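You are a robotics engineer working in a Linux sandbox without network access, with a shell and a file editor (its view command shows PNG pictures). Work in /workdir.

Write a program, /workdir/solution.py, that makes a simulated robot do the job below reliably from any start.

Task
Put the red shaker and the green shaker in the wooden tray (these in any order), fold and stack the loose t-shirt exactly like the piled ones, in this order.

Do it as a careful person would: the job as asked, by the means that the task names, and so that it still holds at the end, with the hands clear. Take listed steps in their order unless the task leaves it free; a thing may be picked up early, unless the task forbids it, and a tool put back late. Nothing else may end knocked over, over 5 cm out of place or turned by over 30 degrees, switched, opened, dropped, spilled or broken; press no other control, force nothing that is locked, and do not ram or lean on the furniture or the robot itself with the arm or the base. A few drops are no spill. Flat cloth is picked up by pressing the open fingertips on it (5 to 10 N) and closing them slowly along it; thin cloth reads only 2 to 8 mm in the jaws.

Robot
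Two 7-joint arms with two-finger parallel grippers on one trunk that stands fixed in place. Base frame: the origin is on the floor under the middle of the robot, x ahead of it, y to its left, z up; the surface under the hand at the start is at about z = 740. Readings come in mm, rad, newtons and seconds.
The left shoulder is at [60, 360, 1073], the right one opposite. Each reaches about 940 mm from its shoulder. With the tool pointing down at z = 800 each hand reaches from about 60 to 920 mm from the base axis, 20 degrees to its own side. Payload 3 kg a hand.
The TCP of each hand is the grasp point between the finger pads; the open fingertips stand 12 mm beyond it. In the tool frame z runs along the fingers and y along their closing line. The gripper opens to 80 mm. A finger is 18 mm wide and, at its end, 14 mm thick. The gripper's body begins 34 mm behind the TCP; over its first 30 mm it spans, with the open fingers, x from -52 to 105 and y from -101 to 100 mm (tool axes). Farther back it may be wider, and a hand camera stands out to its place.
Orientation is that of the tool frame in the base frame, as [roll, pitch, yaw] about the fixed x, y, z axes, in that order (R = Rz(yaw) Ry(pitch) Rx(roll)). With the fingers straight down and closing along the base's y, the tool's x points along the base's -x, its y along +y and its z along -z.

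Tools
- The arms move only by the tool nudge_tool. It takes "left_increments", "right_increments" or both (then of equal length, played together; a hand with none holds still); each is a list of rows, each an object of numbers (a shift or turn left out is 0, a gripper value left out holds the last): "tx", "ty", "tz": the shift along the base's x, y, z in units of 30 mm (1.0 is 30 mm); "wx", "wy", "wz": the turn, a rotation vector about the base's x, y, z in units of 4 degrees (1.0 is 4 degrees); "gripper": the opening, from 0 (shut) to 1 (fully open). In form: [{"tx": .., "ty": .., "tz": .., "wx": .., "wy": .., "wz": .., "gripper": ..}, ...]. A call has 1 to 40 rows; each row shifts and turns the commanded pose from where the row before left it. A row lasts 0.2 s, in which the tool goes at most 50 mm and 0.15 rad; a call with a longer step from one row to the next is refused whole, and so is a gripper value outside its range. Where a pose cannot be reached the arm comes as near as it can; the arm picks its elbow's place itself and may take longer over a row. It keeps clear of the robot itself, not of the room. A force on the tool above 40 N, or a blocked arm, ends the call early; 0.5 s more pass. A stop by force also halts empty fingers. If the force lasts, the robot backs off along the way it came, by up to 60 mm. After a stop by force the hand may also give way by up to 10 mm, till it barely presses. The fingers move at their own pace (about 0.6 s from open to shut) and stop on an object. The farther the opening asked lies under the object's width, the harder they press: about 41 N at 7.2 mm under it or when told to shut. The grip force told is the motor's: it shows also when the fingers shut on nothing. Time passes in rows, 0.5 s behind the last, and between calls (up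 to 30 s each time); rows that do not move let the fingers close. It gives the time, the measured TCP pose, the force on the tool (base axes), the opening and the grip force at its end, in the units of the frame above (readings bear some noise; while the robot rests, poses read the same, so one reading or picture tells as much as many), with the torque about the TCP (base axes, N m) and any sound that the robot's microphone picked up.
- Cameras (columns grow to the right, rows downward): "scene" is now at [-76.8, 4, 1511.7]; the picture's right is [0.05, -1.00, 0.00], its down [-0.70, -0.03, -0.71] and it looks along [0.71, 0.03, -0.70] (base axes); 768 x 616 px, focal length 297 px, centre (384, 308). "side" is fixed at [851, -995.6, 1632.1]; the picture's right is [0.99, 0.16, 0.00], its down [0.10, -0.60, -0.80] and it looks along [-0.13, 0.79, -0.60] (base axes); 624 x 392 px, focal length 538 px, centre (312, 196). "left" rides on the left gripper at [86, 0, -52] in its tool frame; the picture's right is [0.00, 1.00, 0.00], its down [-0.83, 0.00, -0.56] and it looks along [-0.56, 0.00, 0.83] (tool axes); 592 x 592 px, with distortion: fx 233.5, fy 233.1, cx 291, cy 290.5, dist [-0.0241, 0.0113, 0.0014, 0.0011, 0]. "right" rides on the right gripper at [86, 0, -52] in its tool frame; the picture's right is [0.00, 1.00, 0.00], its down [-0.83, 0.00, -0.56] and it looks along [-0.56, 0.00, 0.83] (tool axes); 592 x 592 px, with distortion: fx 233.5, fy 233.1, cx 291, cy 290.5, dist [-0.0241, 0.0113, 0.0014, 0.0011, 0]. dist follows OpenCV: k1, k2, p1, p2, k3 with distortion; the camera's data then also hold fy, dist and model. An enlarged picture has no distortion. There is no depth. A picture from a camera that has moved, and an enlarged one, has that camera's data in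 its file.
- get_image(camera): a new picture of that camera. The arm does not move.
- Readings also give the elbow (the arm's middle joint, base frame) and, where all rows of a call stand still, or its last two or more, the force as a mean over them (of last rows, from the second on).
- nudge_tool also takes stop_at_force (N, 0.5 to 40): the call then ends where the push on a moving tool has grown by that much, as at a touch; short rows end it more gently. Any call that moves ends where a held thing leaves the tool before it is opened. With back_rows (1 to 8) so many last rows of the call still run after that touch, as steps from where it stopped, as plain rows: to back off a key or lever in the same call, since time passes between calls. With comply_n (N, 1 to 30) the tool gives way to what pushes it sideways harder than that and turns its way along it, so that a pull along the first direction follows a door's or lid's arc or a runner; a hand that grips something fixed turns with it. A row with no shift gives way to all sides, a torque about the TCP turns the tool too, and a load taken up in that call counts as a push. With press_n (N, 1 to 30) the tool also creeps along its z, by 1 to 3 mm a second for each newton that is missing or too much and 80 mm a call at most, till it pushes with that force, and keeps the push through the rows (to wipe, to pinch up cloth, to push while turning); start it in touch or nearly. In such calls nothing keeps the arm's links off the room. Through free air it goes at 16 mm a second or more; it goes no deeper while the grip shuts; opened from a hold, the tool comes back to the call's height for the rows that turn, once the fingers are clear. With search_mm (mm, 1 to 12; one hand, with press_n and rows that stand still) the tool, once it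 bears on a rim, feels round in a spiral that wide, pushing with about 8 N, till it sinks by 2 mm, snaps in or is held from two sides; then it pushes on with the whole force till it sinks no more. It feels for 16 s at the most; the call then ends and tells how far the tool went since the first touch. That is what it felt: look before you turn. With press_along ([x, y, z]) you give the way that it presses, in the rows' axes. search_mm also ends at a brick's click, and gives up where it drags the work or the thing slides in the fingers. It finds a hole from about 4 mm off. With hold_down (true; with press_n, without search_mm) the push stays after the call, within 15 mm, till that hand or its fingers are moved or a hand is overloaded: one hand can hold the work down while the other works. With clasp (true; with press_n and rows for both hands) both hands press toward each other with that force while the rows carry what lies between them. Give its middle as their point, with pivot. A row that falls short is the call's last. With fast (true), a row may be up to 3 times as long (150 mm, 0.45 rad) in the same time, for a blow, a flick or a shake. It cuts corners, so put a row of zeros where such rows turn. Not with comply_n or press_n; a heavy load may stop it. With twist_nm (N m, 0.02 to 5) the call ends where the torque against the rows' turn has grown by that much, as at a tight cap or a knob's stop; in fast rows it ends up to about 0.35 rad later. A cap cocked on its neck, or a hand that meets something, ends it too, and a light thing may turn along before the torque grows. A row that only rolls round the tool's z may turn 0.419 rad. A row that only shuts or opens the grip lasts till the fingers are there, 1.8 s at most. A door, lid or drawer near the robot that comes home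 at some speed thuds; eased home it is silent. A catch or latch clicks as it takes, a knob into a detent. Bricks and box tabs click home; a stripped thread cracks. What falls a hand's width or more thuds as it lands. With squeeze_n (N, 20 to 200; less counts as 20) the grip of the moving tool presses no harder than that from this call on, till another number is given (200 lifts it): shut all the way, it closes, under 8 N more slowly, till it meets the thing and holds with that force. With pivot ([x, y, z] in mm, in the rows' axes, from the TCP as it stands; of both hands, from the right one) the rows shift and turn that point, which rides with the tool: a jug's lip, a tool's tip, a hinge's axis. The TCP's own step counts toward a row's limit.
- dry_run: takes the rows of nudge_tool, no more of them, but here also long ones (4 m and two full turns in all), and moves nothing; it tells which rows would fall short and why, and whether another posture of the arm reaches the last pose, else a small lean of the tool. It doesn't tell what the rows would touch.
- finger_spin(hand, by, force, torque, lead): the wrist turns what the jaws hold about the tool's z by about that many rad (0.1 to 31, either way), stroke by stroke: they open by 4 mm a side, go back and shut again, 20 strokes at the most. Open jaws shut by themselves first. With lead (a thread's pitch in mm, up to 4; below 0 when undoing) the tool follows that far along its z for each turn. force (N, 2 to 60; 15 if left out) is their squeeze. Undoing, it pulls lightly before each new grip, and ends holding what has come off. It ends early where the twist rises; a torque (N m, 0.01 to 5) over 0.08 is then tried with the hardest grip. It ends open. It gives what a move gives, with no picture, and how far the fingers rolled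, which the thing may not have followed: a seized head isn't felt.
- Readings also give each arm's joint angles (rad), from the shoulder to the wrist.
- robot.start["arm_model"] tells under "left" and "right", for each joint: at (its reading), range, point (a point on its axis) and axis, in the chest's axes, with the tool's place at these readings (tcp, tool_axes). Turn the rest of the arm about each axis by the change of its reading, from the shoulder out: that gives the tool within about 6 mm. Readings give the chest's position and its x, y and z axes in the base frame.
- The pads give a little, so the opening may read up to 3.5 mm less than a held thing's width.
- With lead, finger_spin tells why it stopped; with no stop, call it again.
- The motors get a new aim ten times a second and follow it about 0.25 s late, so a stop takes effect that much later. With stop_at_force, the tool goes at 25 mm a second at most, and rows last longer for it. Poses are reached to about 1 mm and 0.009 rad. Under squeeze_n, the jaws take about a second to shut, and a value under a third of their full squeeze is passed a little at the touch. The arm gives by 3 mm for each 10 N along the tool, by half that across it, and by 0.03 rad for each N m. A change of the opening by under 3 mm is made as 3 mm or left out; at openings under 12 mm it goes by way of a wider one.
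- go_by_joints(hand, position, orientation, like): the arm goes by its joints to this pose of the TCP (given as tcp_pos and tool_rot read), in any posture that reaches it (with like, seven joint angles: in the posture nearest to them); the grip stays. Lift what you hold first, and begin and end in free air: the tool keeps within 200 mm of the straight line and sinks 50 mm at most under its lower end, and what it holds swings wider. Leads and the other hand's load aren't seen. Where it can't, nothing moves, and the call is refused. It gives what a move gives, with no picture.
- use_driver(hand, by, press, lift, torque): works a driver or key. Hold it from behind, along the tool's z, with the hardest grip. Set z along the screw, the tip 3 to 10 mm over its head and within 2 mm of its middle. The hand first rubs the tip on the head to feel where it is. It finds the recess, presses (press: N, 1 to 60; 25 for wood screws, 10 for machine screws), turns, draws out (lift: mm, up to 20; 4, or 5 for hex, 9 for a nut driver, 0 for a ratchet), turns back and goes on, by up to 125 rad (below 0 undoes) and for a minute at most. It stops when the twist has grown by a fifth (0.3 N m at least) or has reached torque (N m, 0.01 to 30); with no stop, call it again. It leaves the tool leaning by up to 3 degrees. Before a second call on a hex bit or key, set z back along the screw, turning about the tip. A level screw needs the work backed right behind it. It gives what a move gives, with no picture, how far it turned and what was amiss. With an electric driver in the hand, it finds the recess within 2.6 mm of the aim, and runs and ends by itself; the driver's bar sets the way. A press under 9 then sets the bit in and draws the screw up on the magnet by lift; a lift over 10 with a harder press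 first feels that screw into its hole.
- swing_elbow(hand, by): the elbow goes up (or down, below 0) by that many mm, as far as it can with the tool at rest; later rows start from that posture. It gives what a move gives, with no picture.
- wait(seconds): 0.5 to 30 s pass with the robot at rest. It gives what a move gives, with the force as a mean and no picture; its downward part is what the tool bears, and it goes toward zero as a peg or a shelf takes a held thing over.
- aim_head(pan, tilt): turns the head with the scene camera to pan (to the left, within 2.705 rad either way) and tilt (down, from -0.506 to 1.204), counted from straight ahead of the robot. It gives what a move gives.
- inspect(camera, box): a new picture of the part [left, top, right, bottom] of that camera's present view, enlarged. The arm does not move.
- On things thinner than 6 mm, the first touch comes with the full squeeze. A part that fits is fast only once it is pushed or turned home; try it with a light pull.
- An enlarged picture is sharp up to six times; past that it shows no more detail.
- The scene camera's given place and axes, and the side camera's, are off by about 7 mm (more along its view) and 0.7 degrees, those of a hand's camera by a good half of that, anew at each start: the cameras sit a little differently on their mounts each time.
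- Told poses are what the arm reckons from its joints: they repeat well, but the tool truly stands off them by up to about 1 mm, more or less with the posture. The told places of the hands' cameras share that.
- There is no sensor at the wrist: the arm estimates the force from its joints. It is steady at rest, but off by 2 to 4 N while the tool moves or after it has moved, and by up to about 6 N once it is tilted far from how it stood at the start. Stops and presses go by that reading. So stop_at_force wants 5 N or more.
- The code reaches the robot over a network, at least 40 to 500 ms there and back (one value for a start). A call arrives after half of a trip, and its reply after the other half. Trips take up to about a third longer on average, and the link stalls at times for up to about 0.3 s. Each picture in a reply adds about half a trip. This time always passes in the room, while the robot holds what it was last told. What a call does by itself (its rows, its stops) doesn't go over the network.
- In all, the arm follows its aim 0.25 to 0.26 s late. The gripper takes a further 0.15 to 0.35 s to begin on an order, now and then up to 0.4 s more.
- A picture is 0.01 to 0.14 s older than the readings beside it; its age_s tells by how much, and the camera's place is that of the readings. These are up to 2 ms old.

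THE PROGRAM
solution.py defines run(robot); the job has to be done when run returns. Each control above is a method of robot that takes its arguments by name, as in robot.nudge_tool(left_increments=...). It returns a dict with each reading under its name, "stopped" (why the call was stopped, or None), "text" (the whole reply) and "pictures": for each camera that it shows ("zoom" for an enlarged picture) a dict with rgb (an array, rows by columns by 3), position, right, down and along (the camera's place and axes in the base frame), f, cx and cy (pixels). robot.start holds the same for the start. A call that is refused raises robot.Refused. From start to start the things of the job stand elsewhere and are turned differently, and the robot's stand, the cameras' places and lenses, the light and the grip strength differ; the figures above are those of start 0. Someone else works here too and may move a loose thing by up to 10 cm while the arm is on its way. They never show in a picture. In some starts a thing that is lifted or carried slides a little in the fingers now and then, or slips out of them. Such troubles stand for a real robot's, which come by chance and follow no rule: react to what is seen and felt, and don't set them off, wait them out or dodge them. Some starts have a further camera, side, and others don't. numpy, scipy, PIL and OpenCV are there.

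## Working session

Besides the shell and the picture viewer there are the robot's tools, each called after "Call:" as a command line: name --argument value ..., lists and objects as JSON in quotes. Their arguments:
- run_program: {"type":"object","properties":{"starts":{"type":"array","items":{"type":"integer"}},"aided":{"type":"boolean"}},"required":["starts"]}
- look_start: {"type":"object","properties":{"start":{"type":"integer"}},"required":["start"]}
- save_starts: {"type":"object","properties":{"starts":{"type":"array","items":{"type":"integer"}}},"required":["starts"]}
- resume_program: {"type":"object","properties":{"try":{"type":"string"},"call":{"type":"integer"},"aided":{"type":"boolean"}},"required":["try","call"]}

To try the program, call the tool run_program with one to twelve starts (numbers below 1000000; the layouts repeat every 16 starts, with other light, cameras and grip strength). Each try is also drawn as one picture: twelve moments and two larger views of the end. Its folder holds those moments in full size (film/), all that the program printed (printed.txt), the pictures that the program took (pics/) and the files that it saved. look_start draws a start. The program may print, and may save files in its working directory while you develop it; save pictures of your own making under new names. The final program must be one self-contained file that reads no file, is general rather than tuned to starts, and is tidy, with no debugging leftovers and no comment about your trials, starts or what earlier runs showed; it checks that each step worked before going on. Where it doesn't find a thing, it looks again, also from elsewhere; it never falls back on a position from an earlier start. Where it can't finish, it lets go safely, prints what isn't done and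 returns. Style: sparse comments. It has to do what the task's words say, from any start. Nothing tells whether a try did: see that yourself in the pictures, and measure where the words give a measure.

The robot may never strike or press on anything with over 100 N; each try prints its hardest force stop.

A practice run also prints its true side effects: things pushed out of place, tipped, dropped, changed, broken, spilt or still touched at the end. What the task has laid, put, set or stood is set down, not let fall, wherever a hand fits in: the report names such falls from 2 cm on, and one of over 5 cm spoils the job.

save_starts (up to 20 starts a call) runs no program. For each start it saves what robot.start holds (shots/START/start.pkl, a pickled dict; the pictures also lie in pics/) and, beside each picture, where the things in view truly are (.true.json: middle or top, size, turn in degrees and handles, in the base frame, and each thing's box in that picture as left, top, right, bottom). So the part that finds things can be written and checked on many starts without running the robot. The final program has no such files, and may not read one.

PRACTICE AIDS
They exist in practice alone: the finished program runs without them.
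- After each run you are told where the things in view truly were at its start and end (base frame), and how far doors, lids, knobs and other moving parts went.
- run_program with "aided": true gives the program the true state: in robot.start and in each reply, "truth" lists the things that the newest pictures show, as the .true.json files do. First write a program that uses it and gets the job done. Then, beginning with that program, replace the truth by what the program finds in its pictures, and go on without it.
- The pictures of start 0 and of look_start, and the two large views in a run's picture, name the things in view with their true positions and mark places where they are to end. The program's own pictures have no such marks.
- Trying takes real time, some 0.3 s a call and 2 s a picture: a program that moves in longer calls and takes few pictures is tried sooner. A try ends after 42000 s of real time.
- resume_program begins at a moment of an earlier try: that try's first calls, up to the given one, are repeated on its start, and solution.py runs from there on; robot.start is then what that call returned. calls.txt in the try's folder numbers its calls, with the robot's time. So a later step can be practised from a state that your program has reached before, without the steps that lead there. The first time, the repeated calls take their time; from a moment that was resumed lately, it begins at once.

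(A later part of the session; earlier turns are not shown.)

```bash
cd /workdir; cat src/d_shape.py src/e_cloth.py
```

```text
# ---------------------------------------------------------------- the shirt's shape

# One half of the flat shirt: along its axis from the hem, and sideways.
HEM, ARMPIT, CUFF, SLEEVE, SHOULDER, NECK = (0, 155), (240, 157), (228, 191), (305, 254), (380, 142), (432, 53)
HALF_PATTERN = np.array([HEM, ARMPIT, CUFF, SLEEVE, SHOULDER, NECK, (420, 22)], float)
PATTERN = np.vstack([HALF_PATTERN, HALF_PATTERN[::-1] * [1, -1]])
PRINT_MIDDLE, COLLAR_RISE, PILE_HALF = (260.0, 0.0), 12.0, (100.0, 90.0)
STEP = 5.0


def resampled(polygon, step=STEP):
    """Evenly spaced points round a polygon, and their outward normals."""
    closed = np.vstack([polygon, polygon[:1]])
    along = np.append(0, np.cumsum(np.linalg.norm(np.diff(closed, axis=0), axis=1)))
    points = np.column_stack([np.interp(np.arange(0, along[-1], step), along, c) for c in closed.T])
    if cv2.contourArea(points.astype(np.float32), oriented=True) < 0:
        points = points[::-1]
    tangents = np.roll(points, -2, 0) - np.roll(points, 2, 0)
    return points, tangents[:, ::-1] * [1, -1] / np.maximum(np.linalg.norm(tangents, axis=1, keepdims=True), 1e-6)


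def tidied(mask):
    return ndimage.binary_closing(ndimage.binary_opening(mask, iterations=2), iterations=3)


def silhouette(grid, mask, printed):
    """The largest patch of a mask of cloth; None if it is too small for a shirt."""
    labels, _ = ndimage.label(mask)
    areas = np.bincount(labels[mask], minlength=1) * grid.cell ** 2
    return Silhouette(grid, ndimage.binary_fill_holes(labels == areas.argmax()), printed) if areas.max() > 4000 else None


class Silhouette:
    """A patch of cloth, and where the print shows in it."""

    def __init__(self, grid, mask, printed):
        printed = grid.xy[ndimage.binary_opening(printed & mask)]
        self.grid, self.mask, self.printed = grid, mask, printed if len(printed) > 30 else printed[:0]
        contour = max(cv2.findContours(mask.astype(np.uint8), cv2.RETR_EXTERNAL, cv2.CHAIN_APPROX_NONE)[0], key=len)
        outline = ndimage.gaussian_filter1d(grid.place(contour[:, 0, ::-1]), 1.2, axis=0, mode='wrap')
        self.points, self.normals = resampled(outline)
        self.points += self.normals * grid.cell / 2
        self.tree = spatial.cKDTree(np.hstack([self.points, 22 * self.normals]))
        self.area = mask.sum() * grid.cell ** 2
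        self.centre = grid.xy[mask].mean(0)

    def tips(self):
        """The corners and lobes of the outline, each with the way that it points."""
        span = 7
        chords = self.points - (np.roll(self.points, span, 0) + np.roll(self.points, -span, 0)) / 2
        bulge = np.sum(chords * self.normals, 1)
        peaks = (bulge > 8) & (bulge == ndimage.maximum_filter1d(bulge, 11, mode='wrap'))
        return [(self.points[k], unit(chords[k])) for k in np.flatnonzero(peaks)]


def shoulder_line(sideways):
    return np.interp(abs(sideways), [NECK[1], SHOULDER[1]], [NECK[0], SHOULDER[0]])


def folded_half(hem, shoulder):
    """Half the outline once the side is folded in, so far from the axis at the hem and at the shoulder."""
    return np.array([(0, hem), (shoulder_line(shoulder), shoulder), *HALF_PATTERN[-2:]], float)


def joined(left_half, right_half):
    return np.vstack([left_half, right_half[::-1] * [1, -1]])


class Fit:
    """A flat outline, or its part round a point, laid where its edges run along the silhouette's."""

    def __init__(self, shape, origin, angle, outline=PATTERN, part=None):
        self.shape, self.origin, self.angle = shape, np.array(origin, float), angle
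        self.points, self.normals = resampled(outline)
        tolerances = (16, 14, 12, 10, 8, 7, 6)
        if part is not None:
            near = np.linalg.norm(self.points - part, axis=1) < 135
            self.points, self.normals, tolerances = self.points[near], self.normals[near], (32, 26, 20, *tolerances)
        for tolerance in tolerances:
            points, normals, gaps, weights = self.agreement(tolerance)
            middle = weights @ points / max(weights.sum(), 1e-9)
            arms = (points - middle) / 150
            slopes = np.column_stack([normals, arms[:, 0] * normals[:, 1] - arms[:, 1] * normals[:, 0]])
            move = np.linalg.solve(slopes.T * weights @ slopes + 0.5 * np.eye(3), slopes.T @ (weights * gaps))
            self.origin = placed(self.origin - middle, middle + move[:2], move[2] / 150)
            self.angle += move[2] / 150
        self.matched = self.agreement(12)[3]
        outline = outline.astype(np.float32)
        self.beyond = np.array([-cv2.pointPolygonTest(outline, (float(a), float(b)), True)
                                for a, b in self.local(shape.points)])
        self.score = STEP * (self.matched.sum() - np.clip((self.beyond - 12) / 50, 0, 1).sum())
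        if len(shape.printed):
            self.score += 150 - 2.5 * min(np.linalg.norm(shape.printed.mean(0) - self.place(PRINT_MIDDLE)), 100)

    def place(self, local):
        return placed(local, self.origin, self.angle)

    def local(self, points):
        return relative(points, self.origin, self.angle)

    def agreement(self, tolerance):
        points, normals = self.place(self.points), placed(self.normals, np.zeros(2), self.angle)
        unlike, nearest = self.shape.tree.query(np.hstack([points, 22 * normals]))
        gaps = np.sum((self.shape.points[nearest] - points) * normals, 1)
        return points, normals, gaps, np.exp(-0.5 * (unlike / (tolerance + 2)) ** 4)

    def seen(self, local, radius):
        """The share of the outline round this point that shows in the silhouette."""
        return self.matched[np.linalg.norm(self.points - local, axis=1) < radius].mean()

    def edge(self, axis, sign, low, high):
        """Where the silhouette ends along (0) or across (1) the pattern, between two places on the other axis."""
        points, normals = self.local(self.shape.points), placed(self.shape.normals, np.zeros(2), -self.angle)
        chosen = (normals[:, axis] * sign > 0.5) & (points[:, 1 - axis] > low) & (points[:, 1 - axis] < high)
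        return np.median(points[chosen, axis]) if chosen.any() else math.nan

    def site(self, local, radius=50):
        """Where a point near the outline lies, going by the edges next to it."""
        _, normals, gaps, weights = self.agreement(16)
        weights = weights * (np.linalg.norm(self.points - local, axis=1) < radius)
        return self.place(local) + np.linalg.solve(normals.T * weights @ normals + 0.7 * np.eye(2),
                                                   normals.T @ (weights * gaps))


def fit_pattern(shape, cell=12.0):
    """Lets pairs of like edges vote for where the pattern lies, and refines the best places."""
    points, normals = resampled(PATTERN)
    grid = Grid(shape.centre - 900, shape.centre + 900, cell)
    places = []
    for angle in np.radians(np.arange(0, 360, 6)):
        i, j = np.nonzero(shape.normals @ placed(normals, np.zeros(2), angle).T > 0.97)
        origins = shape.points[i] - placed(points[j], np.zeros(2), angle)
        votes = np.zeros(grid.shape)
        np.add.at(votes, tuple(np.clip(np.round(grid.index(origins)).astype(int), 0, grid.shape[0] - 1).T), 1)
        votes = ndimage.gaussian_filter(votes, 0.8)
        peaks = np.argwhere((votes == ndimage.maximum_filter(votes, 5)) & (votes > 0.6 * votes.max()))
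        places += [(votes[tuple(k)], grid.place(k), angle) for k in peaks]
    places.sort(key=lambda p: -p[0])
    return max((Fit(shape, origin, angle) for _, origin, angle in places[:70]), key=lambda f: f.score)


def printed_pixels(blob):
    return np.argwhere(blob.picture.colour('red') & (blob.filled() > 0))[:, ::-1]


class Pile:
    """The folded shirts as a box: its middle, the way that the collars point, half sizes and height."""

    def __init__(self, blobs, table):
        self.table, self.blobs = table, blobs
        prints = [printed_pixels(b) for b in blobs]

        def marks(height):
            return np.array([b.picture.on_level(p, table + height).mean(0) for b, p in zip(blobs, prints)])

        self.height = min(np.arange(10.0, 130.0), key=lambda height: marks(height).var(0).sum())
        middle, mark = blobs[-1].centre, marks(self.height).mean(0)
        v = optimize.least_squares(lambda v: np.concatenate([b.misfit(self.corners(v[:2], v[2], v[3:])) for b in blobs]),
                                   [*middle, angle_of(middle - mark), *PILE_HALF], loss='soft_l1', f_scale=2).x
        self.centre, self.angle, self.half = v[:2], v[2], v[3:]
        self.mark = relative(mark, self.centre, self.angle)

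    def corners(self, centre, angle, half):
        rim = np.sign(COMPASS + 1e-6) * (half - 14) + 14 * COMPASS
        rims = [np.column_stack([rim, np.full(len(rim), z)]) for z in (8, self.height - 6)]
        collar = [(half[0] + COLLAR_RISE, k * NECK[1], self.height - 6) for k in (-1, 1)]
        return placed(np.vstack([*rims, collar]), centre, angle, self.table)

    def outline(self):
        return self.corners(self.centre, self.angle, self.half)[:, :2]

    def follow(self, blob, least=5.0, tolerance=4.0):
        """Takes over the place of a patch that has the pile's outline, if it has been moved."""
        if blob is not None:
            v, misfit = blob.fit(lambda v: self.corners(v[:2], v[2], self.half), [*blob.centre, self.angle])
            log('follow', v, misfit)  # DEV
            if misfit < tolerance and (np.linalg.norm(v[:2] - self.centre) > least or abs(v[2] - self.angle) > least / 120):
                self.centre, self.angle = v[:2], v[2]


# ---------------------------------------------------------------- handling cloth

NORTH = math.pi / 2
NO_LEAN = np.zeros(2)
BARE_WITHIN = 0.9


class Cloth:
    """Looks at the shirt, pinches it, carries it and lets it go. A point is x, y and a height above the table."""

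    def __init__(self, bench, tray):
        self.bench, self.arms, self.tray = bench, bench.arms, tray
        self.line, self.twist = NORTH, {'left': -math.pi, 'right': 0.0}
        self.pile = self.find_pile()
        right, self.left = self.measure_room()
        self.grid = Grid((bench.front + 2, right - 150), (bench.back + 20, self.left + 40), 2.0)

    def from_above(self, xy):
        """A picture from a hand's camera straight above a place."""
        arms = self.arms
        hand = min(HANDS, key=lambda h: np.linalg.norm(xy - arms.shoulder[h][:2]))
        outward = arms.bearing(hand, xy)
        p = pose(xy, self.bench.table + 380, outward - SIDE[hand] * 3.0, 0.45 * heading(outward))
        p[:3] -= rotation(p).apply(HAND_CAMERA)
        arms.travel(hand, p)
        arms.play({'grip': {hand: FULL_OPENING}})
        picture = arms.picture(hand)
        arms.travel(hand, self.bench.parked(hand), splay=0.35)
        return picture

    def find_pile(self):
        xy = self.bench.pile_seen
        for _ in range(3):
            pile = self.measure_pile(xy)
            if pile and (np.abs(pile.half - PILE_HALF) < 15).all():
                return pile
            seen, _ = self.bench.garments(self.bench.overview())
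            xy = (seen or pile).centre if seen or pile else xy
        raise Trouble('the pile was not found')

    def measure_pile(self, xy):
        """The pile near a place, from two pictures; None if it or its print does not show."""
        self.bench.park()
        blobs = [self.patch_at(self.from_above(xy + aside), xy) for aside in ((0, 220), (0, 0))]
        return Pile(blobs, self.bench.table) if all(b and len(printed_pixels(b)) > 30 for b in blobs) else None

    def patch_at(self, picture, xy):
        blobs = [b for b in picture.blobs(picture.colour('yellow'), self.bench.table + 35, 100)
                 if b.area > 18000 and np.linalg.norm(b.centre - xy) < 140]
        return min(blobs, key=lambda b: np.linalg.norm(b.centre - xy), default=None)

    def measure_room(self):
        """From where to where along y the table is free beside the pile."""
        bench = self.bench
        bench.park()
        picture = bench.overview(left=720)
        bench.map_table(picture)
        grid = bench.grid
        cloth = ndimage.binary_dilation(grid.sample(picture, picture.colour('yellow'), bench.table) > 0.5, iterations=15)
        x, y = grid.xy[:, 0, 0], grid.xy[0, :, 1]
        taken = (~(bench.bare | cloth))[(x > bench.front + 40) & (x < bench.front + 320)].mean(0) > 0.1
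        right = self.pile.outline()[:, 1].max()
        return right, y[taken & (y > right + 600)].min(initial=right + 750)

    def shadow(self, picture, thing, height, level):
        box = [(a, b, z) for a, b in (thing.half + 16) * [[1, 1], [1, -1], [-1, 1], [-1, -1]] for z in (0, height)]
        seen = picture.onto_level(placed(box, thing.centre, thing.angle, self.bench.table), level)
        return self.grid.fill(cv2.convexHull(seen.astype(np.float32))[:, 0])

    def head_picture(self):
        corners = [[*self.grid.xy[i, j], self.bench.table] for i in (0, -1) for j in (0, -1)]
        corners += [[*xy, self.bench.table] for xy in self.pile.centre + 190 * COMPASS]
        return self.arms.picture('scene', self.bench.head_view.box_round(corners))

    def covered(self, picture, level):
        mask = self.grid.sample(picture, picture.colour('yellow') | picture.colour('red'), level) > 0.5
        mask &= ~self.shadow(picture, self.pile, self.pile.height + 5, level)
        mask &= ~self.shadow(picture, self.tray, TRAY_HEIGHT + 15, level)
        return tidied(mask)

    def look(self, thickness=6.0, above=None):
        """The loose shirt's silhouette from the head, or from above a place; None if it does not show."""
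        self.bench.park()
        picture, level = self.head_picture() if above is None else self.from_above(above), self.bench.table + thickness / 2
        self.pile.follow(self.patch_at(picture, self.pile.centre))
        printed = self.grid.sample(picture, picture.colour('red'), level) > 0.5
        return silhouette(self.grid, self.covered(picture, level), printed)

    def look_hanging(self):
        """The silhouette in the upright plane through both hands."""
        (x, right), left, top = self.tip('right'), self.tip('left')[1], self.arms.aim['left'][2]
        grid = Grid((self.bench.table + 4, right - 90), (top + 30, left + 70), 2.0)
        corners = [[x, grid.xy[i, j, 1], grid.xy[i, j, 0]] for i in (0, -1) for j in (0, -1)]
        picture = self.arms.picture('scene', self.bench.head_view.box_round(corners)).upright()
        yellow, red = (grid.sample(picture, picture.colour(c), -x) > 0.5 for c in ('yellow', 'red'))
        return silhouette(grid, tidied(yellow | red), red)

    def footprint(self, shape):
        """The silhouette without what only seems covered, behind high folds."""
        bench, arms = self.bench, self.arms
        yaw = arms.bearing('left', shape.centre) - 0.95 * math.pi
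        arms.travel('left', bench.leant('left', pose(shape.centre, bench.table + 300, yaw)))
        arms.play({'grip': {'left': FULL_OPENING}})
        picture = arms.picture('left')
        usable = np.ones(picture.light.shape)
        usable[int(picture.centre[1] + 0.22 * picture.focal[1]):] = 0
        bare = ~self.covered(picture, bench.table + 3) & (self.grid.sample(picture, usable, bench.table + 3) > 0.99)
        return silhouette(self.grid, ndimage.binary_opening(shape.mask & ~bare, iterations=2), np.zeros_like(bare))

    def at(self, hand, point, yaw, lean):
        """The pose with the fingertips at a point."""
        p = pose(point, self.bench.touch[hand] + point[2], yaw, lean)
        along = rotation(p).apply([0, 0, 1])
        p[:3] -= FINGERTIP * (along + [0, 0, 1]) - [0, 0, 6 * math.hypot(*along[:2])]
        return p

    def tip(self, hand):
        p = self.arms.aim[hand]
        return p[:2] + FINGERTIP * rotation(p).apply([0, 0, 1])[:2]

    def span(self):
        return math.dist(self.tip('left'), self.tip('right'))

    def middle(self):
        return (self.tip('left') + self.tip('right')) / 2

    def hits(self, p):
        hull = p[:3] + rotation(p).apply(HAND_HULL)
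        floor = np.where(hull[:, 0] > self.bench.front - 15, 8.0, -100.0)
        for thing, height in ((self.pile, self.pile.height + 7), (self.tray, TRAY_HEIGHT + 20)):
            floor[(np.abs(relative(hull, thing.centre, thing.angle)) < thing.half + 12).all(1)] = height
            if (np.abs(relative(p, thing.centre, thing.angle)) < thing.half + 28).all() and p[2] < self.bench.table + height:
                return True
        floor[hull[:, 1] > self.left] = 130
        floor[hull[:, 0] > self.bench.back] = 170
        return bool((hull[:, 2] < self.bench.table + floor).any())

    def carrying(self, hand, point, yaw, lean=NO_LEAN):
        """The pose for holding cloth at a point, leant outward as far as the reach asks and the room allows."""
        outward, p = heading(self.arms.bearing(hand, point)), self.at(hand, point, yaw, lean)
        for more in np.arange(0.05, 0.9, 0.05):
            further = self.at(hand, point, yaw, lean + more * outward)
            if self.arms.slack(hand, p) >= 12 or self.hits(further) or np.linalg.norm(further[4:]) > 0.95:
                break
            p = further
        return p

    def touching(self, hand, xy, yaw, least=0.0, turns=(0.0, 0.2, -0.2, 0.4, -0.4), height=0.0):
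        """A pose with both fingertips down, leant by at least so much towards the yaw; None if there is none."""
        outward = heading(self.arms.bearing(hand, xy))
        options = [(abs(turn) + 0.7 * abs(lean - least) + 3 * askew, turn, lean, askew)
                   for turn in turns for lean in np.arange(-0.6, 0.61, 0.05) for askew in (0.0, 0.08)
                   if lean > least - 0.01 or not least]
        for _, turn, lean, askew in sorted(options):
            across = leftward(heading(yaw + turn))
            p = self.at(hand, [*xy, height], yaw + turn,
                        lean * heading(yaw + turn) + askew * np.sign(across @ outward) * across)
            if self.arms.slack(hand, p) >= 8 and not self.hits(p):
                return p
        return None

    def pair_poses(self, sites):
        """Poses for pinching at two places, with the fingers closing across the line between them."""
        line = NORTH + wrap(angle_of(sites['left'] - sites['right']) - NORTH)
        close = math.dist(*sites.values()) < 250
        turns = (0.0, 0.12, -0.12) if close else (0.0, 0.2, -0.2, 0.4, -0.4)
        poses = {h: self.touching(h, sites[h], line - math.pi * (h == 'left'), 0.35 * close, turns) for h in HANDS}
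        return poses if -0.45 < line < 3.3 and all(p is not None for p in poses.values()) else None

    def pinch(self, poses, openings, thickness=None, least=0.0, press=7, strokes=1):
        """Pinches the cloth, and again more widely where less than the least thickness is caught.
        Gives the openings that took it, or None."""
        arms = self.arms
        crowded = len(poses) == 2 and math.dist(poses['left'][:2], poses['right'][:2]) < 400
        for h, p in poses.items():
            arms.travel(h, shifted(p, (0, 110 * SIDE[h] * crowded), 160))
        way = [{**{h: shifted(p, z=90) for h, p in poses.items()}, 'grip': openings}]
        hands = poses
        for retries in (2, 1, 0):
            if not (self.lower(hands, way, thickness) and self.close(hands, openings, press, strokes)):
                return None
            hands = {h: p for h, p in poses.items() if arms.opening(h) < least}
            if not (hands and retries and self.holds(poses)):
                break
            openings = {h: min(opening + 12 * (h in hands), FULL_OPENING) for h, opening in openings.items()}
            way = [{'grip': dict.fromkeys(hands, 22)}, {h: shifted(p, z=38) for h, p in hands.items()},
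                   {'grip': {h: openings[h] for h in hands}}]
        return openings if self.holds(poses) else None

    def lower(self, poses, way, thickness):
        def above(height):
            return {h: shifted(p, z=height) for h, p in poses.items()}

        if thickness is None:
            stopped = self.arms.play(*way, above(35))
            self.arms.play(above(-4), stop_at_force=6)
        else:
            stopped = self.arms.play(*way, above(thickness + 25), {**above(thickness + 1), 'speed': 60})
        log('down', hs(self.arms, *poses))  # DEV
        off = [self.arms.measured(h, 0.0) - p for h, p in poses.items()]
        return not stopped and all(np.linalg.norm(d[:2]) < 7 and (thickness is None or d[2] < thickness + 12) for d in off)

    def close(self, poses, openings, press, strokes):
        """Presses on the cloth and shuts the fingers. On the bare table they would jam, so there they rise first."""
        arms = self.arms
        if arms.play({**{h: arms.aim[h] for h in poses}, 'rows': 6}, press_n=press):
            return False
        log('pressed', {h: round(arms.aim[h][2] - p[2], 1) for h, p in poses.items()}, hs(arms, *poses))  # DEV
        bare = [h for h, p in poses.items() if arms.aim[h][2] - p[2] < BARE_WITHIN]
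        if bare:
            arms.play({h: shifted(arms.aim[h], z=4.5) for h in bare}, {'rows': 1}, {'grip': dict.fromkeys(bare, 0)},
                      {'rows': 1}, squeeze_n=60)
        hands = [h for h in poses if h not in bare]
        steps = [{'grip': {h: max(13.0, openings[h] * (1 - k / strokes)) for h in hands}} for k in range(1, strokes)]
        last = [{'grip': dict.fromkeys(hands, 0)}, {'rows': 1}]
        stopped = hands and arms.play({h: arms.aim[h] for h in hands}, *steps, *last, press_n=press,
                                      squeeze_n=200 if steps else 60)
        if stopped and 'force' not in stopped:
            stopped = arms.play(*last, press_n=press)
        log('shut', bare, hs(arms, *poses))  # DEV
        return not stopped

    def holds(self, hands=HANDS):
        return all(self.arms.shut[h] and 0.15 < self.arms.opening(h) < 25 for h in hands)

    def join(self):
        """From here on the hands turn with the line between them."""
        self.line = NORTH + wrap(angle_of(self.tip('left') - self.tip('right')) - NORTH)
        self.twist = {h: self.arms.aim[h][3] - self.line for h in HANDS}

    def both(self, points, line, tilt=NO_LEAN, **more):
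        """The step that takes both hands to these points. Close together, they lean away from each other."""
        apart = np.interp(math.dist(points['left'][:2], points['right'][:2]), [190, 280], [0.35, 0.0]) * heading(line)
        return {**{h: self.carrying(h, points[h], line + self.twist[h], tilt - SIDE[h] * apart) for h in HANDS}, **more}

    def level(self, middle, line, span, height, **more):
        return self.both({h: [*(middle + SIDE[h] * span / 2 * heading(line)), height] for h in HANDS}, line, **more)

    def reaches(self, step):
        return all(self.arms.slack(h, step[h]) >= 6 for h in HANDS if h in step)

    def carry(self, *steps, hands=HANDS, **options):
        """Gives whether the steps were played to their end with the cloth still held."""
        return not self.arms.play(*steps, **options) and self.holds(hands)

    def let_go(self, sweep=(0.0, 0.0), opening=30, hands=HANDS):
        """Opens the fingers and wipes the pinched pleat over in that direction."""
        arms, sweep = self.arms, np.asarray(sweep)
        arms.play({'grip': dict.fromkeys(hands, opening)}, {'rows': 1},
                  {**{h: shifted(arms.aim[h], sweep, 2) for h in hands}, 'speed': 80},
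                  {**{h: shifted(arms.aim[h], 1.3 * sweep, 70) for h in hands}, 'speed': 180}, squeeze_n=200)
```

```bash
cd /workdir; cat src/f_shirt.py src/g_job.py src/z_dev.py dev/e11.py
```

```text
# ---------------------------------------------------------------- the shirt

HANG = 520.0
HOLD_SPAN = 383.0
SMALL_BITE = 26.0


class ShirtStep:
    """Spreads the shirt, lays it face up on both its sides with the collar to the right, and folds it onto the pile.
    Along the shirt, the left hand holds the hem and the right hand the shoulder."""

    def __init__(self, bench, tray):
        self.bench, self.arms, self.cloth = bench, bench.arms, Cloth(bench, tray)
        self.pile = self.cloth.pile
        self.length = 2 * self.pile.half[0] + COLLAR_RISE + V.get('longer', 15)
        # The shoulders unroll a little on the way to the pile, so they are folded in further.
        self.widths = {'left': 2 * self.pile.half[1] + V.get('hem', 2), 'right': 2 * self.pile.half[1] - V.get('shoulder', 18)}
        self.expected, self.pushed = None, 0.0
        log('pile', self.pile.centre, self.pile.angle, self.pile.half, self.pile.height, 'room', self.right(), self.cloth.left, 'mark', self.pile.mark)  # DEV

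    def right(self):
        return self.pile.outline()[:, 1].max()

    def run(self):
        spreads = holds = edges = 0
        for _ in range(V.get('rounds', 30)):
            shape = self.find()
            fit = fit_pattern(shape)
            show(fit, 'any')  # DEV
            opened = self.expected is not None and math.dist(fit.origin, self.expected) < 110
            self.expected = None
            if holds < 4 and (hold := self.side_hold(fit, opened)):
                holds += 1
                if self.lay_from_side(*hold) and self.stack():
                    return self.push_back()
            elif edges < 2 and (poses := self.edge_hold(fit)):
                edges += 1
                self.lay_from_edge(poses)
            else:
                self.spread(shape, fit, spreads % 2)
                spreads, holds, edges = spreads + 1, 0, 0
            self.put_down()
        raise Trouble('the t-shirt could not be folded neatly')

    def find(self):
        cloth = self.cloth
        for _ in range(3):
            shape = cloth.look() or cloth.look(above=self.free_middle())
            if shape:
                return shape
            self.take_off_pile()
            self.put_down()
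        raise Trouble('the loose t-shirt was not found')

    def free_middle(self):
        return np.array([max(self.bench.front + 180, 520), (self.right() + self.cloth.left) / 2 - 40])

    def put_down(self):
        """Lowers what a hand may still hold onto the free table and opens."""
        cloth, arms = self.cloth, self.arms
        holding = [h for h in HANDS if cloth.holds([h])]
        high = max((arms.aim[h][2] - self.bench.table for h in holding), default=0)
        if high > 55:
            rest = {h: self.bench.parked(h) for h in HANDS if h not in holding}
            arms.play({h: shifted(p, z=max(0.0, self.bench.table + 280 - p[2])) for h, p in arms.aim.items()})
            for height in (max(high, 280), 45):
                arms.play({**rest, **{h: cloth.carrying(h, [*(self.free_middle() + [0, 150 * SIDE[h] * (not rest)]), height],
                                                        -SIDE[h] * NORTH) for h in holding}})
        low = [h for h in HANDS if arms.shut[h] or arms.aim[h][2] < self.bench.table + 60]
        if low:
            cloth.let_go(opening=60, hands=low)

    def first_hold(self, shape, fit, from_left):
        """Where the left hand takes the shirt: by a sleeve if one shows, else by an end that stands out."""
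        places = [(fit.site((295, k * 225)), heading(fit.angle + k * NORTH)) for k in (1, -1)
                  if fit.score > 600 and fit.seen((280, k * 225), 60) > 0.7]
        shape = self.cloth.footprint(shape) or shape
        liked = np.array([0, 0.4 if from_left else -0.4]) + 0.7 * heading(fit.angle) * (fit.score > 500)
        tips = sorted(shape.tips(), key=lambda t: -liked @ t[0] - np.linalg.norm(t[0] - shape.centre))
        log('tips', [t[0].round() for t in tips], 'sleeves', len(places))  # DEV
        places += [(xy - 22 * way, way) for xy, way in tips] + [(shape.centre, heading(math.pi))]
        for xy, way in places:
            bearing = self.arms.bearing('left', xy)
            outward = way @ heading(bearing) > 0
            p = self.cloth.touching('left', xy, bearing - math.pi * outward, turns=(0.0, 0.2, 0.4))
            if p is not None:
                return p
        raise Trouble('the t-shirt is out of reach')

    def spread(self, shape, fit, from_left):
        """Hangs the shirt from one hand and trails it across the table, then lifts it by both ends and lays it out."""
        cloth, arms, bench = self.cloth, self.arms, self.bench
        if not cloth.pinch({'left': self.first_hold(shape, fit, from_left)}, {'left': 50}):
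            return
        x, y = max(bench.front + 170, 500), max(self.right() + 45, -330)
        if not cloth.carry({'left': shifted(arms.aim['left'], z=50), 'speed': 130},
                           {'left': cloth.carrying('left', [x, y + HANG + 10, HANG], -NORTH)}, {'rows': 2},
                           {'left': cloth.carrying('left', [x, y, 24], -NORTH), 'speed': 200}, hands=['left']):
            return
        cloth.let_go(opening=40, hands=['left'])
        trail = cloth.look(12)
        tips = sorted(trail.tips() if trail else [], key=lambda t: math.dist(t[0], (x, y)))
        log('ends', [t[0].round() for t in tips])  # DEV
        options = (cloth.pair_poses({'right': a - 20 * u, 'left': b - 14 * v})
                   for a, u in tips[:2] for b, v in tips[:-3:-1] if math.dist(a, b) > 280)
        poses = next(filter(None, options), None)
        if poses and cloth.pinch(poses, {'right': 46, 'left': 40}, 6):
            self.lay_out(370)

    def lay_out(self, height, tilt=0.0):
        """Lifts the shirt with both hands, pulls it taut and lays it down away from the robot. Gives where they end."""
        cloth, arms, bench = self.cloth, self.arms, self.bench
        cloth.join()
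        end = np.array([max(bench.front + 330, 715), max(self.right() + 70, -345)])
        while cloth.tray.room(end) > -60:
            end += (0, 10) if end[1] + 630 < cloth.left else (-10, 0)
        end[1] += 235
        begin, middle, span = np.array([max(end[0] - 345, 370), end[1]]), cloth.middle(), cloth.span() - 3
        if not cloth.carry(cloth.level(middle, cloth.line, span, 60, speed=150),
                           cloth.level((middle + begin) / 2, (cloth.line + NORTH) / 2, max(span, 220), 0.7 * height),
                           cloth.level(begin, NORTH, max(span, 220), height)):
            return None
        arms.play(cloth.level(begin, NORTH, 500, height), stop_at_force=5)
        log('taut', span, '->', cloth.span(), hs(arms, *HANDS))  # DEV
        span = 0.96 * cloth.span()
        if tilt: snap(bench, True)  # DEV
        # Hanging more from the left hand lets a flap fall open that is folded over below the right one.
        askew = cloth.both({h: [begin[0], begin[1] + SIDE[h] * span / 2 * math.cos(tilt),
                                height + SIDE[h] * span / 2 * math.sin(tilt)] for h in HANDS}, NORTH)
        shake = [askew, {'rows': 3}, cloth.level(begin, NORTH, span, height)] if tilt else []
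        if tilt > 0.1: cloth.carry(*shake); snap(bench, True); shake = []  # DEV
        if not cloth.holds() or not cloth.carry(*shake, cloth.level(begin, NORTH, span, height - 60), {'rows': 1},
                                                cloth.level(end, NORTH, span, 18, speed=200)):
            return None
        tips = {h: cloth.tip(h) for h in HANDS}
        cloth.let_go((10.0, 0.0), 40)
        return tips

    def hem_corner(self, fit, k):
        """The pattern fitted round one corner of the hem, whether that lies flat, and else a tip that may be it."""
        hem = Fit(fit.shape, fit.origin, fit.angle, part=(0, k * HEM[1]))
        flat = hem.seen((0, k * 105), 45) > 0.75 and hem.seen((60, k * 155), 60) > 0.6 and abs(hem.angle - fit.angle) < 0.3
        corner = fit.place((0, k * HEM[1]))
        tips = [xy - 18 * way for xy, way in fit.shape.tips() if math.dist(xy, corner) < 100]
        return hem if flat else None, min(tips, key=lambda xy: math.dist(xy, corner), default=None)

    def edge_hold(self, fit):
        """Poses at a corner of the hem and at the sleeve on its side. From there the whole shirt falls open."""
        for k in (1, -1) if fit.score > 450 else ():
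            hem, tip = self.hem_corner(fit, k)
            sleeve = fit.seen((280, k * 225), 60) > 0.7 and fit.score > 600
            ends = [(angle_of(fit.local(xy) * [1, k] - HEM), xy - 20 * way) for xy, way in fit.shape.tips()
                    if 170 < fit.local(xy)[0] < 450]
            turn, end = max(ends, key=lambda e: e[0], default=(-math.pi, None))
            sites = {'left': hem.place((20, k * 133)) if hem else tip,
                     'right': fit.site((295, k * 225)) if sleeve else end}
            log('edge', k, bool(hem), sleeve, '%.2f' % turn, sites)  # DEV
            if (hem or sleeve and tip is not None) and (sleeve or turn > -0.45):
                if poses := self.cloth.pair_poses(sites):
                    return poses
        return None

    def lay_from_edge(self, poses):
        if self.cloth.pinch(poses, {'right': 40, 'left': 30}, 6) and (tips := self.lay_out(490, V.get('tilt', 0.6))):
            self.expected = tips['left'] + [-125, 45]

    def side_hold(self, fit, opened):
        """Poses on one side's fold line at the shoulder and at the hem. If the hem is not flat there, its corner
        will do, unless something may lie on the chest that would catch on that line."""
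        uncovered = opened or len(fit.shape.printed) > 250 and math.dist(fit.shape.printed.mean(0), fit.place(PRINT_MIDDLE)) < 30
        options = []
        for k in (1, -1) if fit.score > (480 if opened else 600) else ():
            inner, outer = k * self.widths['right'] / 2, k * self.widths['left'] / 2
            hem, tip = self.hem_corner(fit, k)
            shoulder = fit.site((shoulder_line(inner) - 18, inner))
            flat = bool(hem) and abs(math.dist(shoulder, hem.place((15, outer))) - HOLD_SPAN + 5) < 35
            sites = {'right': shoulder, 'left': hem.place((15, outer)) if flat else tip if uncovered else None}
            log('side', k, 'shoulder %.2f' % fit.seen((405, k * 95), 45), bool(hem), flat, 'uncovered', opened, uncovered, len(fit.shape.printed), sites)  # DEV
            poses = fit.seen((405, k * 95), 45) > 0.65 and sites['left'] is not None and self.cloth.pair_poses(sites)
            if poses:
                options.append((poses, flat, k == 1))
        return max(options, key=lambda option: option[1:], default=None)

    def lay_from_side(self, poses, flat, far):
        """Lifts the shirt on a fold line. If it hangs well, with the print in front and that side behind,
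        folds it on the other side too and gives True; else lays it out for the next hold."""
        cloth, arms, bench = self.cloth, self.arms, self.bench
        bites = cloth.pinch(poses, {'right': SMALL_BITE, 'left': V.get('hem_bite', 44) if flat else 30}, 4, least=1.75)
        if not bites:
            return False
        cloth.join()
        middle, span = cloth.middle(), cloth.span() + 2
        y = max(self.right() + max(55, self.push_needed() + 25), -290) + 232
        edge = max(bench.front + 45, 470)
        height = self.widths['right'] / 2 + SLEEVE[1] + (17 if flat else 32)
        above = np.array([edge + height - self.widths['right'] + V.get('drag', 37), y])
        if not cloth.carry(cloth.level(middle, cloth.line, span, 50, speed=140),
                           cloth.level((middle + above) / 2, (cloth.line + NORTH) / 2, span, 0.75 * height),
                           cloth.level(above, NORTH, span, height), {'rows': 1}):
            return False
        taut = max(span - 2, HOLD_SPAN) + V.get('tension', 12)
        arms.play(cloth.level(above, NORTH, taut, height, speed=15), {'rows': 2}, stop_at_force=7)
        log('stretched', span - 2, '->', cloth.span(), bites, hs(arms, *HANDS))  # DEV
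        span = cloth.span() - 1
        if not cloth.holds():
            return False
        if not (flat and far): self.hangs_well(height)  # DEV
        if flat and far and self.hangs_well(height):
            return self.fold_sides(edge, y, span, bites)
        end = np.array([max(bench.front + 33, 400), y])
        begins = (cloth.level(end + [ahead, 0], NORTH, span, height)
                  for ahead in np.arange(min(height + 30, bench.back - 40 - end[0]), 0, -10))
        begin = next(filter(cloth.reaches, begins), {})
        if cloth.carry(begin, {'rows': 2}, cloth.level(end, NORTH, span, 9, speed=200)):
            cloth.let_go((-22.0, 0.0))
            self.expected = end + [self.widths['left'] / 2 - 15, span / 2 + 15]
        return False

    def hangs_well(self, height):
        shape = self.cloth.look_hanging()
        if not shape:
            return False
        hem, shoulder = (self.widths[h] / 2 for h in HANDS)
        origin = (self.bench.table + height + 15 - hem, self.cloth.tip('left')[1] + 15)
        fit = Fit(shape, origin, -NORTH, joined(folded_half(hem, shoulder), HALF_PATTERN))
        show(fit, 'hanging')  # DEV
        log('hanging print', len(shape.printed), fit.local(shape.printed.mean(0)) if len(shape.printed) else '', 'holds', fit.local([[self.bench.table + height, self.cloth.tip(h)[1]] for h in HANDS]).round().tolist(), 'beyond %.0f' % fit.beyond.max(), 'low edge', np.array([fit.edge(1, -1, a, a + 50) for a in (10, 90, 170)]))  # DEV
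        return len(shape.printed) > 0 and fit.score > V.get('gate', 1100)

    def fold_sides(self, edge, y, span, bites):
        """Lays the hanging side down towards the robot, then the rest back over it, so that it folds at x = edge."""
        ways = {}
        for hand in HANDS:
            w = self.widths[hand] - (bites[hand] - SMALL_BITE) / 2
            way = ((-0.594 * w - 8, 0.655 * w), (-33, w - 35), (5, w - 35), (0.55 * w, 0.45 * w + 5), (w - 5, 12))
            ways[hand] = [(edge + x, y + SIDE[hand] * span / 2, z) for x, z in way]
        if not self.cloth.carry(*[self.cloth.both(dict(zip(ways, points)), NORTH, speed=150) for points in zip(*ways.values())]):
            return False
        self.cloth.let_go((22.0, 0.0))
        return True

    def find_strip(self):
        """The shirt with both sides folded in, if it is straight and has the print in its middle."""
        shape = self.cloth.look(16)
        if not shape or not len(shape.printed):
            return None
        half = folded_half(self.widths['left'] / 2 + 3, self.widths['right'] / 2)
        fit = max((Fit(shape, shape.centre - 205 * heading(angle), angle, joined(half, half))
                   for angle in -NORTH + np.linspace(-0.3, 0.3, 7)), key=lambda f: f.score)
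        show(fit, 'strip')  # DEV
        log('widths', [(a, np.round(fit.edge(1, -1, a, a + 50)), np.round(fit.edge(1, 1, a, a + 50))) for a in range(10, 350, 55)], 'ends', fit.edge(0, -1, -60, 60), fit.edge(0, 1, -60, 60), 'print', fit.local(shape.printed.mean(0)), 'beyond %.0f' % fit.beyond.max())  # DEV
        centred = abs(fit.local(shape.printed.mean(0))[1] - self.pile.mark[1]) < V.get('centred', 25)
        return fit if centred and fit.score > V.get('strip', 950) and fit.beyond.max() < V.get('beyond', 28) else None

    def over_pile(self, drag, span=135.0, bite=54.0, shift=0.0, higher=0.0):
        """The steps at the beginning and at the end of the lay onto the pile."""
        pile, way, hang = self.pile, heading(self.pile.angle), self.length - bite / 2
        end = pile.centre + shift * leftward(way) - (pile.half[0] + V.get('back', 11.5) - bite / 2) * way
        return (self.cloth.level(end + (hang + drag) * way, pile.angle + NORTH, span, pile.height + hang + 5 + higher, speed=150),
                self.cloth.level(end, pile.angle + NORTH, span, pile.height + V.get('rest', 25), tilt=0.35 * way, speed=130))

    def push_needed(self):
        """How far the pile has to go to the left for both hands to reach over it."""
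        for shift in range(0, 250, 10):
            if all(map(self.cloth.reaches, self.over_pile(30, shift=shift))):
                return shift + 10 if shift else 0
        raise Trouble('the pile is out of reach')

    def push_pile(self, shift, lean):
        """Pushes the lowest shirt sideways with the open fingers, and the pile with it."""
        cloth, arms, pile = self.cloth, self.arms, self.pile
        way = np.sign(shift) * leftward(heading(pile.angle))
        touch = pile.centre - (pile.half[1] + 14) * way
        before, after = (cloth.at('right', [*(touch + go * way), 9], angle_of(-way), lean * way) for go in (-16, abs(shift)))
        self.bench.park()
        arms.travel('right', shifted(before, z=150))
        stop = arms.play({'right': shifted(before, z=75), 'grip': {'right': FULL_OPENING}}) or arms.play({'right': before}, stop_at_force=8)
        if not stop:
            stop = arms.play({'right': after}, stop_at_force=15)
        log('pushed', shift, stop, arms.aim['right'] - after, hs(arms, 'right'))  # DEV
        was, back = pile.centre, shifted(arms.aim['right'], -16 * way)
        pile.centre = was + max(0.0, (cloth.tip('right') - touch) @ way) * way
        arms.play({'right': back, 'speed': 60}, {'right': shifted(back, -30 * way, 150)})
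        pile.follow(cloth.patch_at(cloth.from_above(pile.centre), pile.centre), 0.0, 9.0)
        self.pushed += (pile.centre - was) @ leftward(heading(pile.angle))

    def push_back(self):
        for _ in range(3):
            if self.pushed > 30:
                self.push_pile(-self.pushed, 0.72)
        log('pushed back', self.pushed)  # DEV

    def pinch_strip(self, fit):
        along = NECK[0] - self.length
        edges = {h: fit.edge(1, SIDE[h], along - 30, along + 30) - SIDE[h] * V.get('inset', 27) for h in HANDS}
        sites = {h: fit.place((along, edge)) for h, edge in edges.items()}
        poses = edges['left'] - edges['right'] > 105 and self.cloth.pair_poses(sites)
        return poses and self.cloth.pinch(poses, dict.fromkeys(HANDS, V.get('bite', 54)), 7, least=4.3, press=9, strokes=8)

    def stack(self):
        """Lifts the strip across its middle and lays it on the pile with the collar's half on top."""
        cloth, arms = self.cloth, self.arms
        fit = self.find_strip()
        if fit: top_view(self, fit.shape.centre)  # DEV
        for _ in range(5):
            if fit and self.push_needed():
                self.push_pile(self.push_needed(), 0.45)
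            elif not fit or (bites := self.pinch_strip(fit)):
                break
            self.put_down()
            fit = self.find_strip()
        else:
            return False
        if not fit:
            return False
        cloth.join()
        middle, span, way = cloth.middle(), cloth.span() + 9, heading(fit.angle)
        bite = np.mean(list(bites.values()))
        drag = next((d for d in range(V.get('drag2', 50), 0, -5) if cloth.reaches(self.over_pile(d, span, bite)[0])), 0)
        begin, end = self.over_pile(drag, span, bite)
        peel = [cloth.level(middle + go * way, cloth.line, span, z, speed=speed)
                for go, z, speed in ((0, 40, 100), (50, 140, 150), (130, 205, 150))]
        start = [*(middle + 130 * way), cloth.line]
        goal = [*((begin['left'] + begin['right'])[:2] / 2), self.pile.angle + NORTH]
        turn = [cloth.level(v[:2], v[2], span, self.pile.height + self.length, speed=150) for v in np.linspace(start, goal, 5)[1:-1]]
        log('stacking drag', drag, 'span', span, bites)  # DEV
        if not cloth.carry(*peel, *turn, begin, {'rows': 2}):
            return False
        log('over pile', hs(arms, *HANDS)); zoom(self.bench, 'side', self.pile.centre + [60, 0], 200, (0, 280))  # DEV
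        if not cloth.carry(end):
            return False
        log('on pile', hs(arms, *HANDS))  # DEV
        cloth.let_go(-24 * heading(self.pile.angle), 34)
        stack = cloth.measure_pile(self.pile.centre)
        zoom(self.bench, 'scene', self.pile.centre); zoom(self.bench, 'side', self.pile.centre)  # DEV
        if stack and self.is_neat(stack):
            self.pile = cloth.pile = stack
            return True
        self.take_off_pile()
        return False

    def is_neat(self, stack):
        """Whether the shirt lies on the pile, flat, with the print in its place and nothing standing out."""
        pile = self.pile
        mark = relative(placed(stack.mark, stack.centre, stack.angle), pile.centre, pile.angle)
        beyond = -stack.blobs[-1].misfit(stack.corners(pile.centre, pile.angle, pile.half))
        log('stack', relative(stack.centre, pile.centre, pile.angle), '%.2f' % (stack.angle - pile.angle), stack.half - pile.half, 'height', stack.height - pile.height, 'mark', mark, mark - pile.mark, 'beyond %.0f' % beyond.max(), beyond[::3].round())  # DEV
        return 10 < stack.height - pile.height < 45 and math.dist(mark, pile.mark) < 35 and beyond.max() < V.get('neat', 25)

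    def take_off_pile(self):
        cloth, pile = self.cloth, self.pile
        xy = pile.centre + 40 * heading(pile.angle)
        p = cloth.touching('right', xy, pile.angle + NORTH, height=pile.height + 8)
        if p is not None and cloth.pinch({'right': p}, {'right': 50}):
            cloth.carry({'right': cloth.carrying('right', [*xy, 470], p[3]), 'speed': 150}, hands=['right'])


# ---------------------------------------------------------------- the job

def run(robot):
    bench = Bench(robot)
    shakers, shirt = ShakerStep(bench), None
    outside, stacked = ['red', 'green'], False
    try:
        bench.survey()
        outside = shakers.run()
        log('left over', outside); variants(robot)  # DEV
        if not outside:
            shirt = ShirtStep(bench, shakers.tray)
            shirt.run()
            stacked = True
            outside = shakers.run()
    except (Trouble, robot.Refused) as trouble:
        log(traceback.format_exc())  # DEV
        print('Stopped:', trouble)
        if shirt and not stacked:
            shirt.put_down()
        shakers.put_down()
    bench.park()
    for colour in outside:
        print(f'Not done: the {colour} shaker is not seen in the tray.')
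    if not stacked:
        print('Not done: the t-shirt is not folded and stacked.')
    if shirt: finale(shirt)  # DEV
np.set_printoptions(precision=2, suppress=True, linewidth=200)  # DEV
LOG = []  # DEV
CLOCK = [None, time.time(), 0]  # DEV
def log(*a):  # DEV
    t = CLOCK[0].state['t'] if CLOCK[0] else 0  # DEV
    with open('log.txt', 'a') as f: print('[%.1f|%d]' % (t, time.time() - CLOCK[1]), *a, file=f)  # DEV
def keep(arms, data, camera):  # DEV
    CLOCK[2] += 1  # DEV
    name = 'p%02d' % CLOCK[2]  # DEV
    cv2.imwrite(name + '.jpg', data['rgb'][..., ::-1], [cv2.IMWRITE_JPEG_QUALITY, 90])  # DEV
    pickle.dump((data, {k: v for k, v in arms.state.items() if k not in ('pictures', 'text', 'arm_model')}, camera, arms.mounts.get(camera)), open(name + '.pkl', 'wb'))  # DEV
    log(name, camera, truth_shirt(arms))  # DEV
def truth_shirt(arms):  # DEV
    for t in arms.state.get('truth') or []:  # DEV
        if t['name'] == 'yellow t-shirt': return {k: (np.array(v).astype(int).tolist() if k != 'lies_open' else v) for k, v in t.items() if k in ('own_corners', 'neck', 'lies_open', 'top_z')}  # DEV
V = {}  # DEV
def hs(arms, *hands):  # DEV
    return ' '.join('%s%s o%.1f f%.0f F%s' % (h[0], np.round(arms.state[h + '_tcp_pos']), arms.opening(h), arms.state[h + '_finger_force'], arms.force(h)) for h in hands)  # DEV
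def snap(b, side=False):  # DEV
    a = b.arms  # DEV
    a.picture('scene', b.head_view.box_round([[*(b.middle + [dx, dy]), b.table + dz] for dx in (-230, 250) for dy in (-380, 400) for dz in (0, 330)]))  # DEV
    if side and 'side' in a.robot.start['pictures']: a.picture('side')  # DEV
def show(fit, name):  # DEV
    pickle.dump((name, fit.place(fit.points), fit.matched, fit.shape.points, fit.score), open('p%02d.fit' % CLOCK[2], 'wb'))  # DEV
    log('fit', name, 'score %.0f' % fit.score, 'origin', fit.origin, 'angle %.0f' % math.degrees(fit.angle), 'matched %.2f' % fit.matched.mean(), 'area %.0f' % (fit.shape.area / 1000))  # DEV
def top_view(step, xy):  # DEV
    step.cloth.from_above(xy)  # DEV
def zoom(b, camera, xy, r=170, z=(0, 60)):  # DEV
    pts = [[*(np.array(xy) + r * d), b.table + h] for d in COMPASS for h in z]  # DEV
    if camera == 'scene': return b.arms.picture('scene', b.head_view.box_round(pts))  # DEV
    if 'side' not in b.arms.robot.start['pictures']: return  # DEV
    if not hasattr(b, 'side_view'): b.side_view = b.arms.picture('side')  # DEV
    b.arms.picture('side', b.side_view.box_round(pts))  # DEV
STARTS = {486.5: 0, 631.1: 1, 561.1: 2, 508.8: 3, 485.2: 4, 528.0: 5, 455.9: 6, 583.8: 7, 521.6: 8, 497.6: 9, 583.0: 10, 507.4: 11, 594.5: 12, 523.9: 13, 486.1: 14, 622.7: 15}
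VARIANTS = {4: dict(), 13: dict(tilt=0.01, hem=10), 11: dict(shoulder=22, hem=10), 8: dict(tilt=0.01, shoulder=22, hem=14), 14: dict(hem=10, inset=24), 3: dict(tilt=0.01, shoulder=22, hem=6)}
def variants(robot):
    x = robot.start['left_tcp_pos'][0]
    V.update(rounds=8); V.update(VARIANTS.get(STARTS[min(STARTS, key=lambda k: abs(k - x))], {}))
    log('variant', V)
def finale(step):
    b = step.bench; c = step.cloth.pile.centre
    b.overview()
    if step.pushed: top_view(step, c); zoom(b, 'scene', c); zoom(b, 'side', c)
    log('end', [{k: v for k, v in t.items() if k in ('name', 'centre', 'corners', 'top_z', 'size', 'yaw')} for t in b.arms.state.get('truth') or [] if 'shirt' in t['name']])
```

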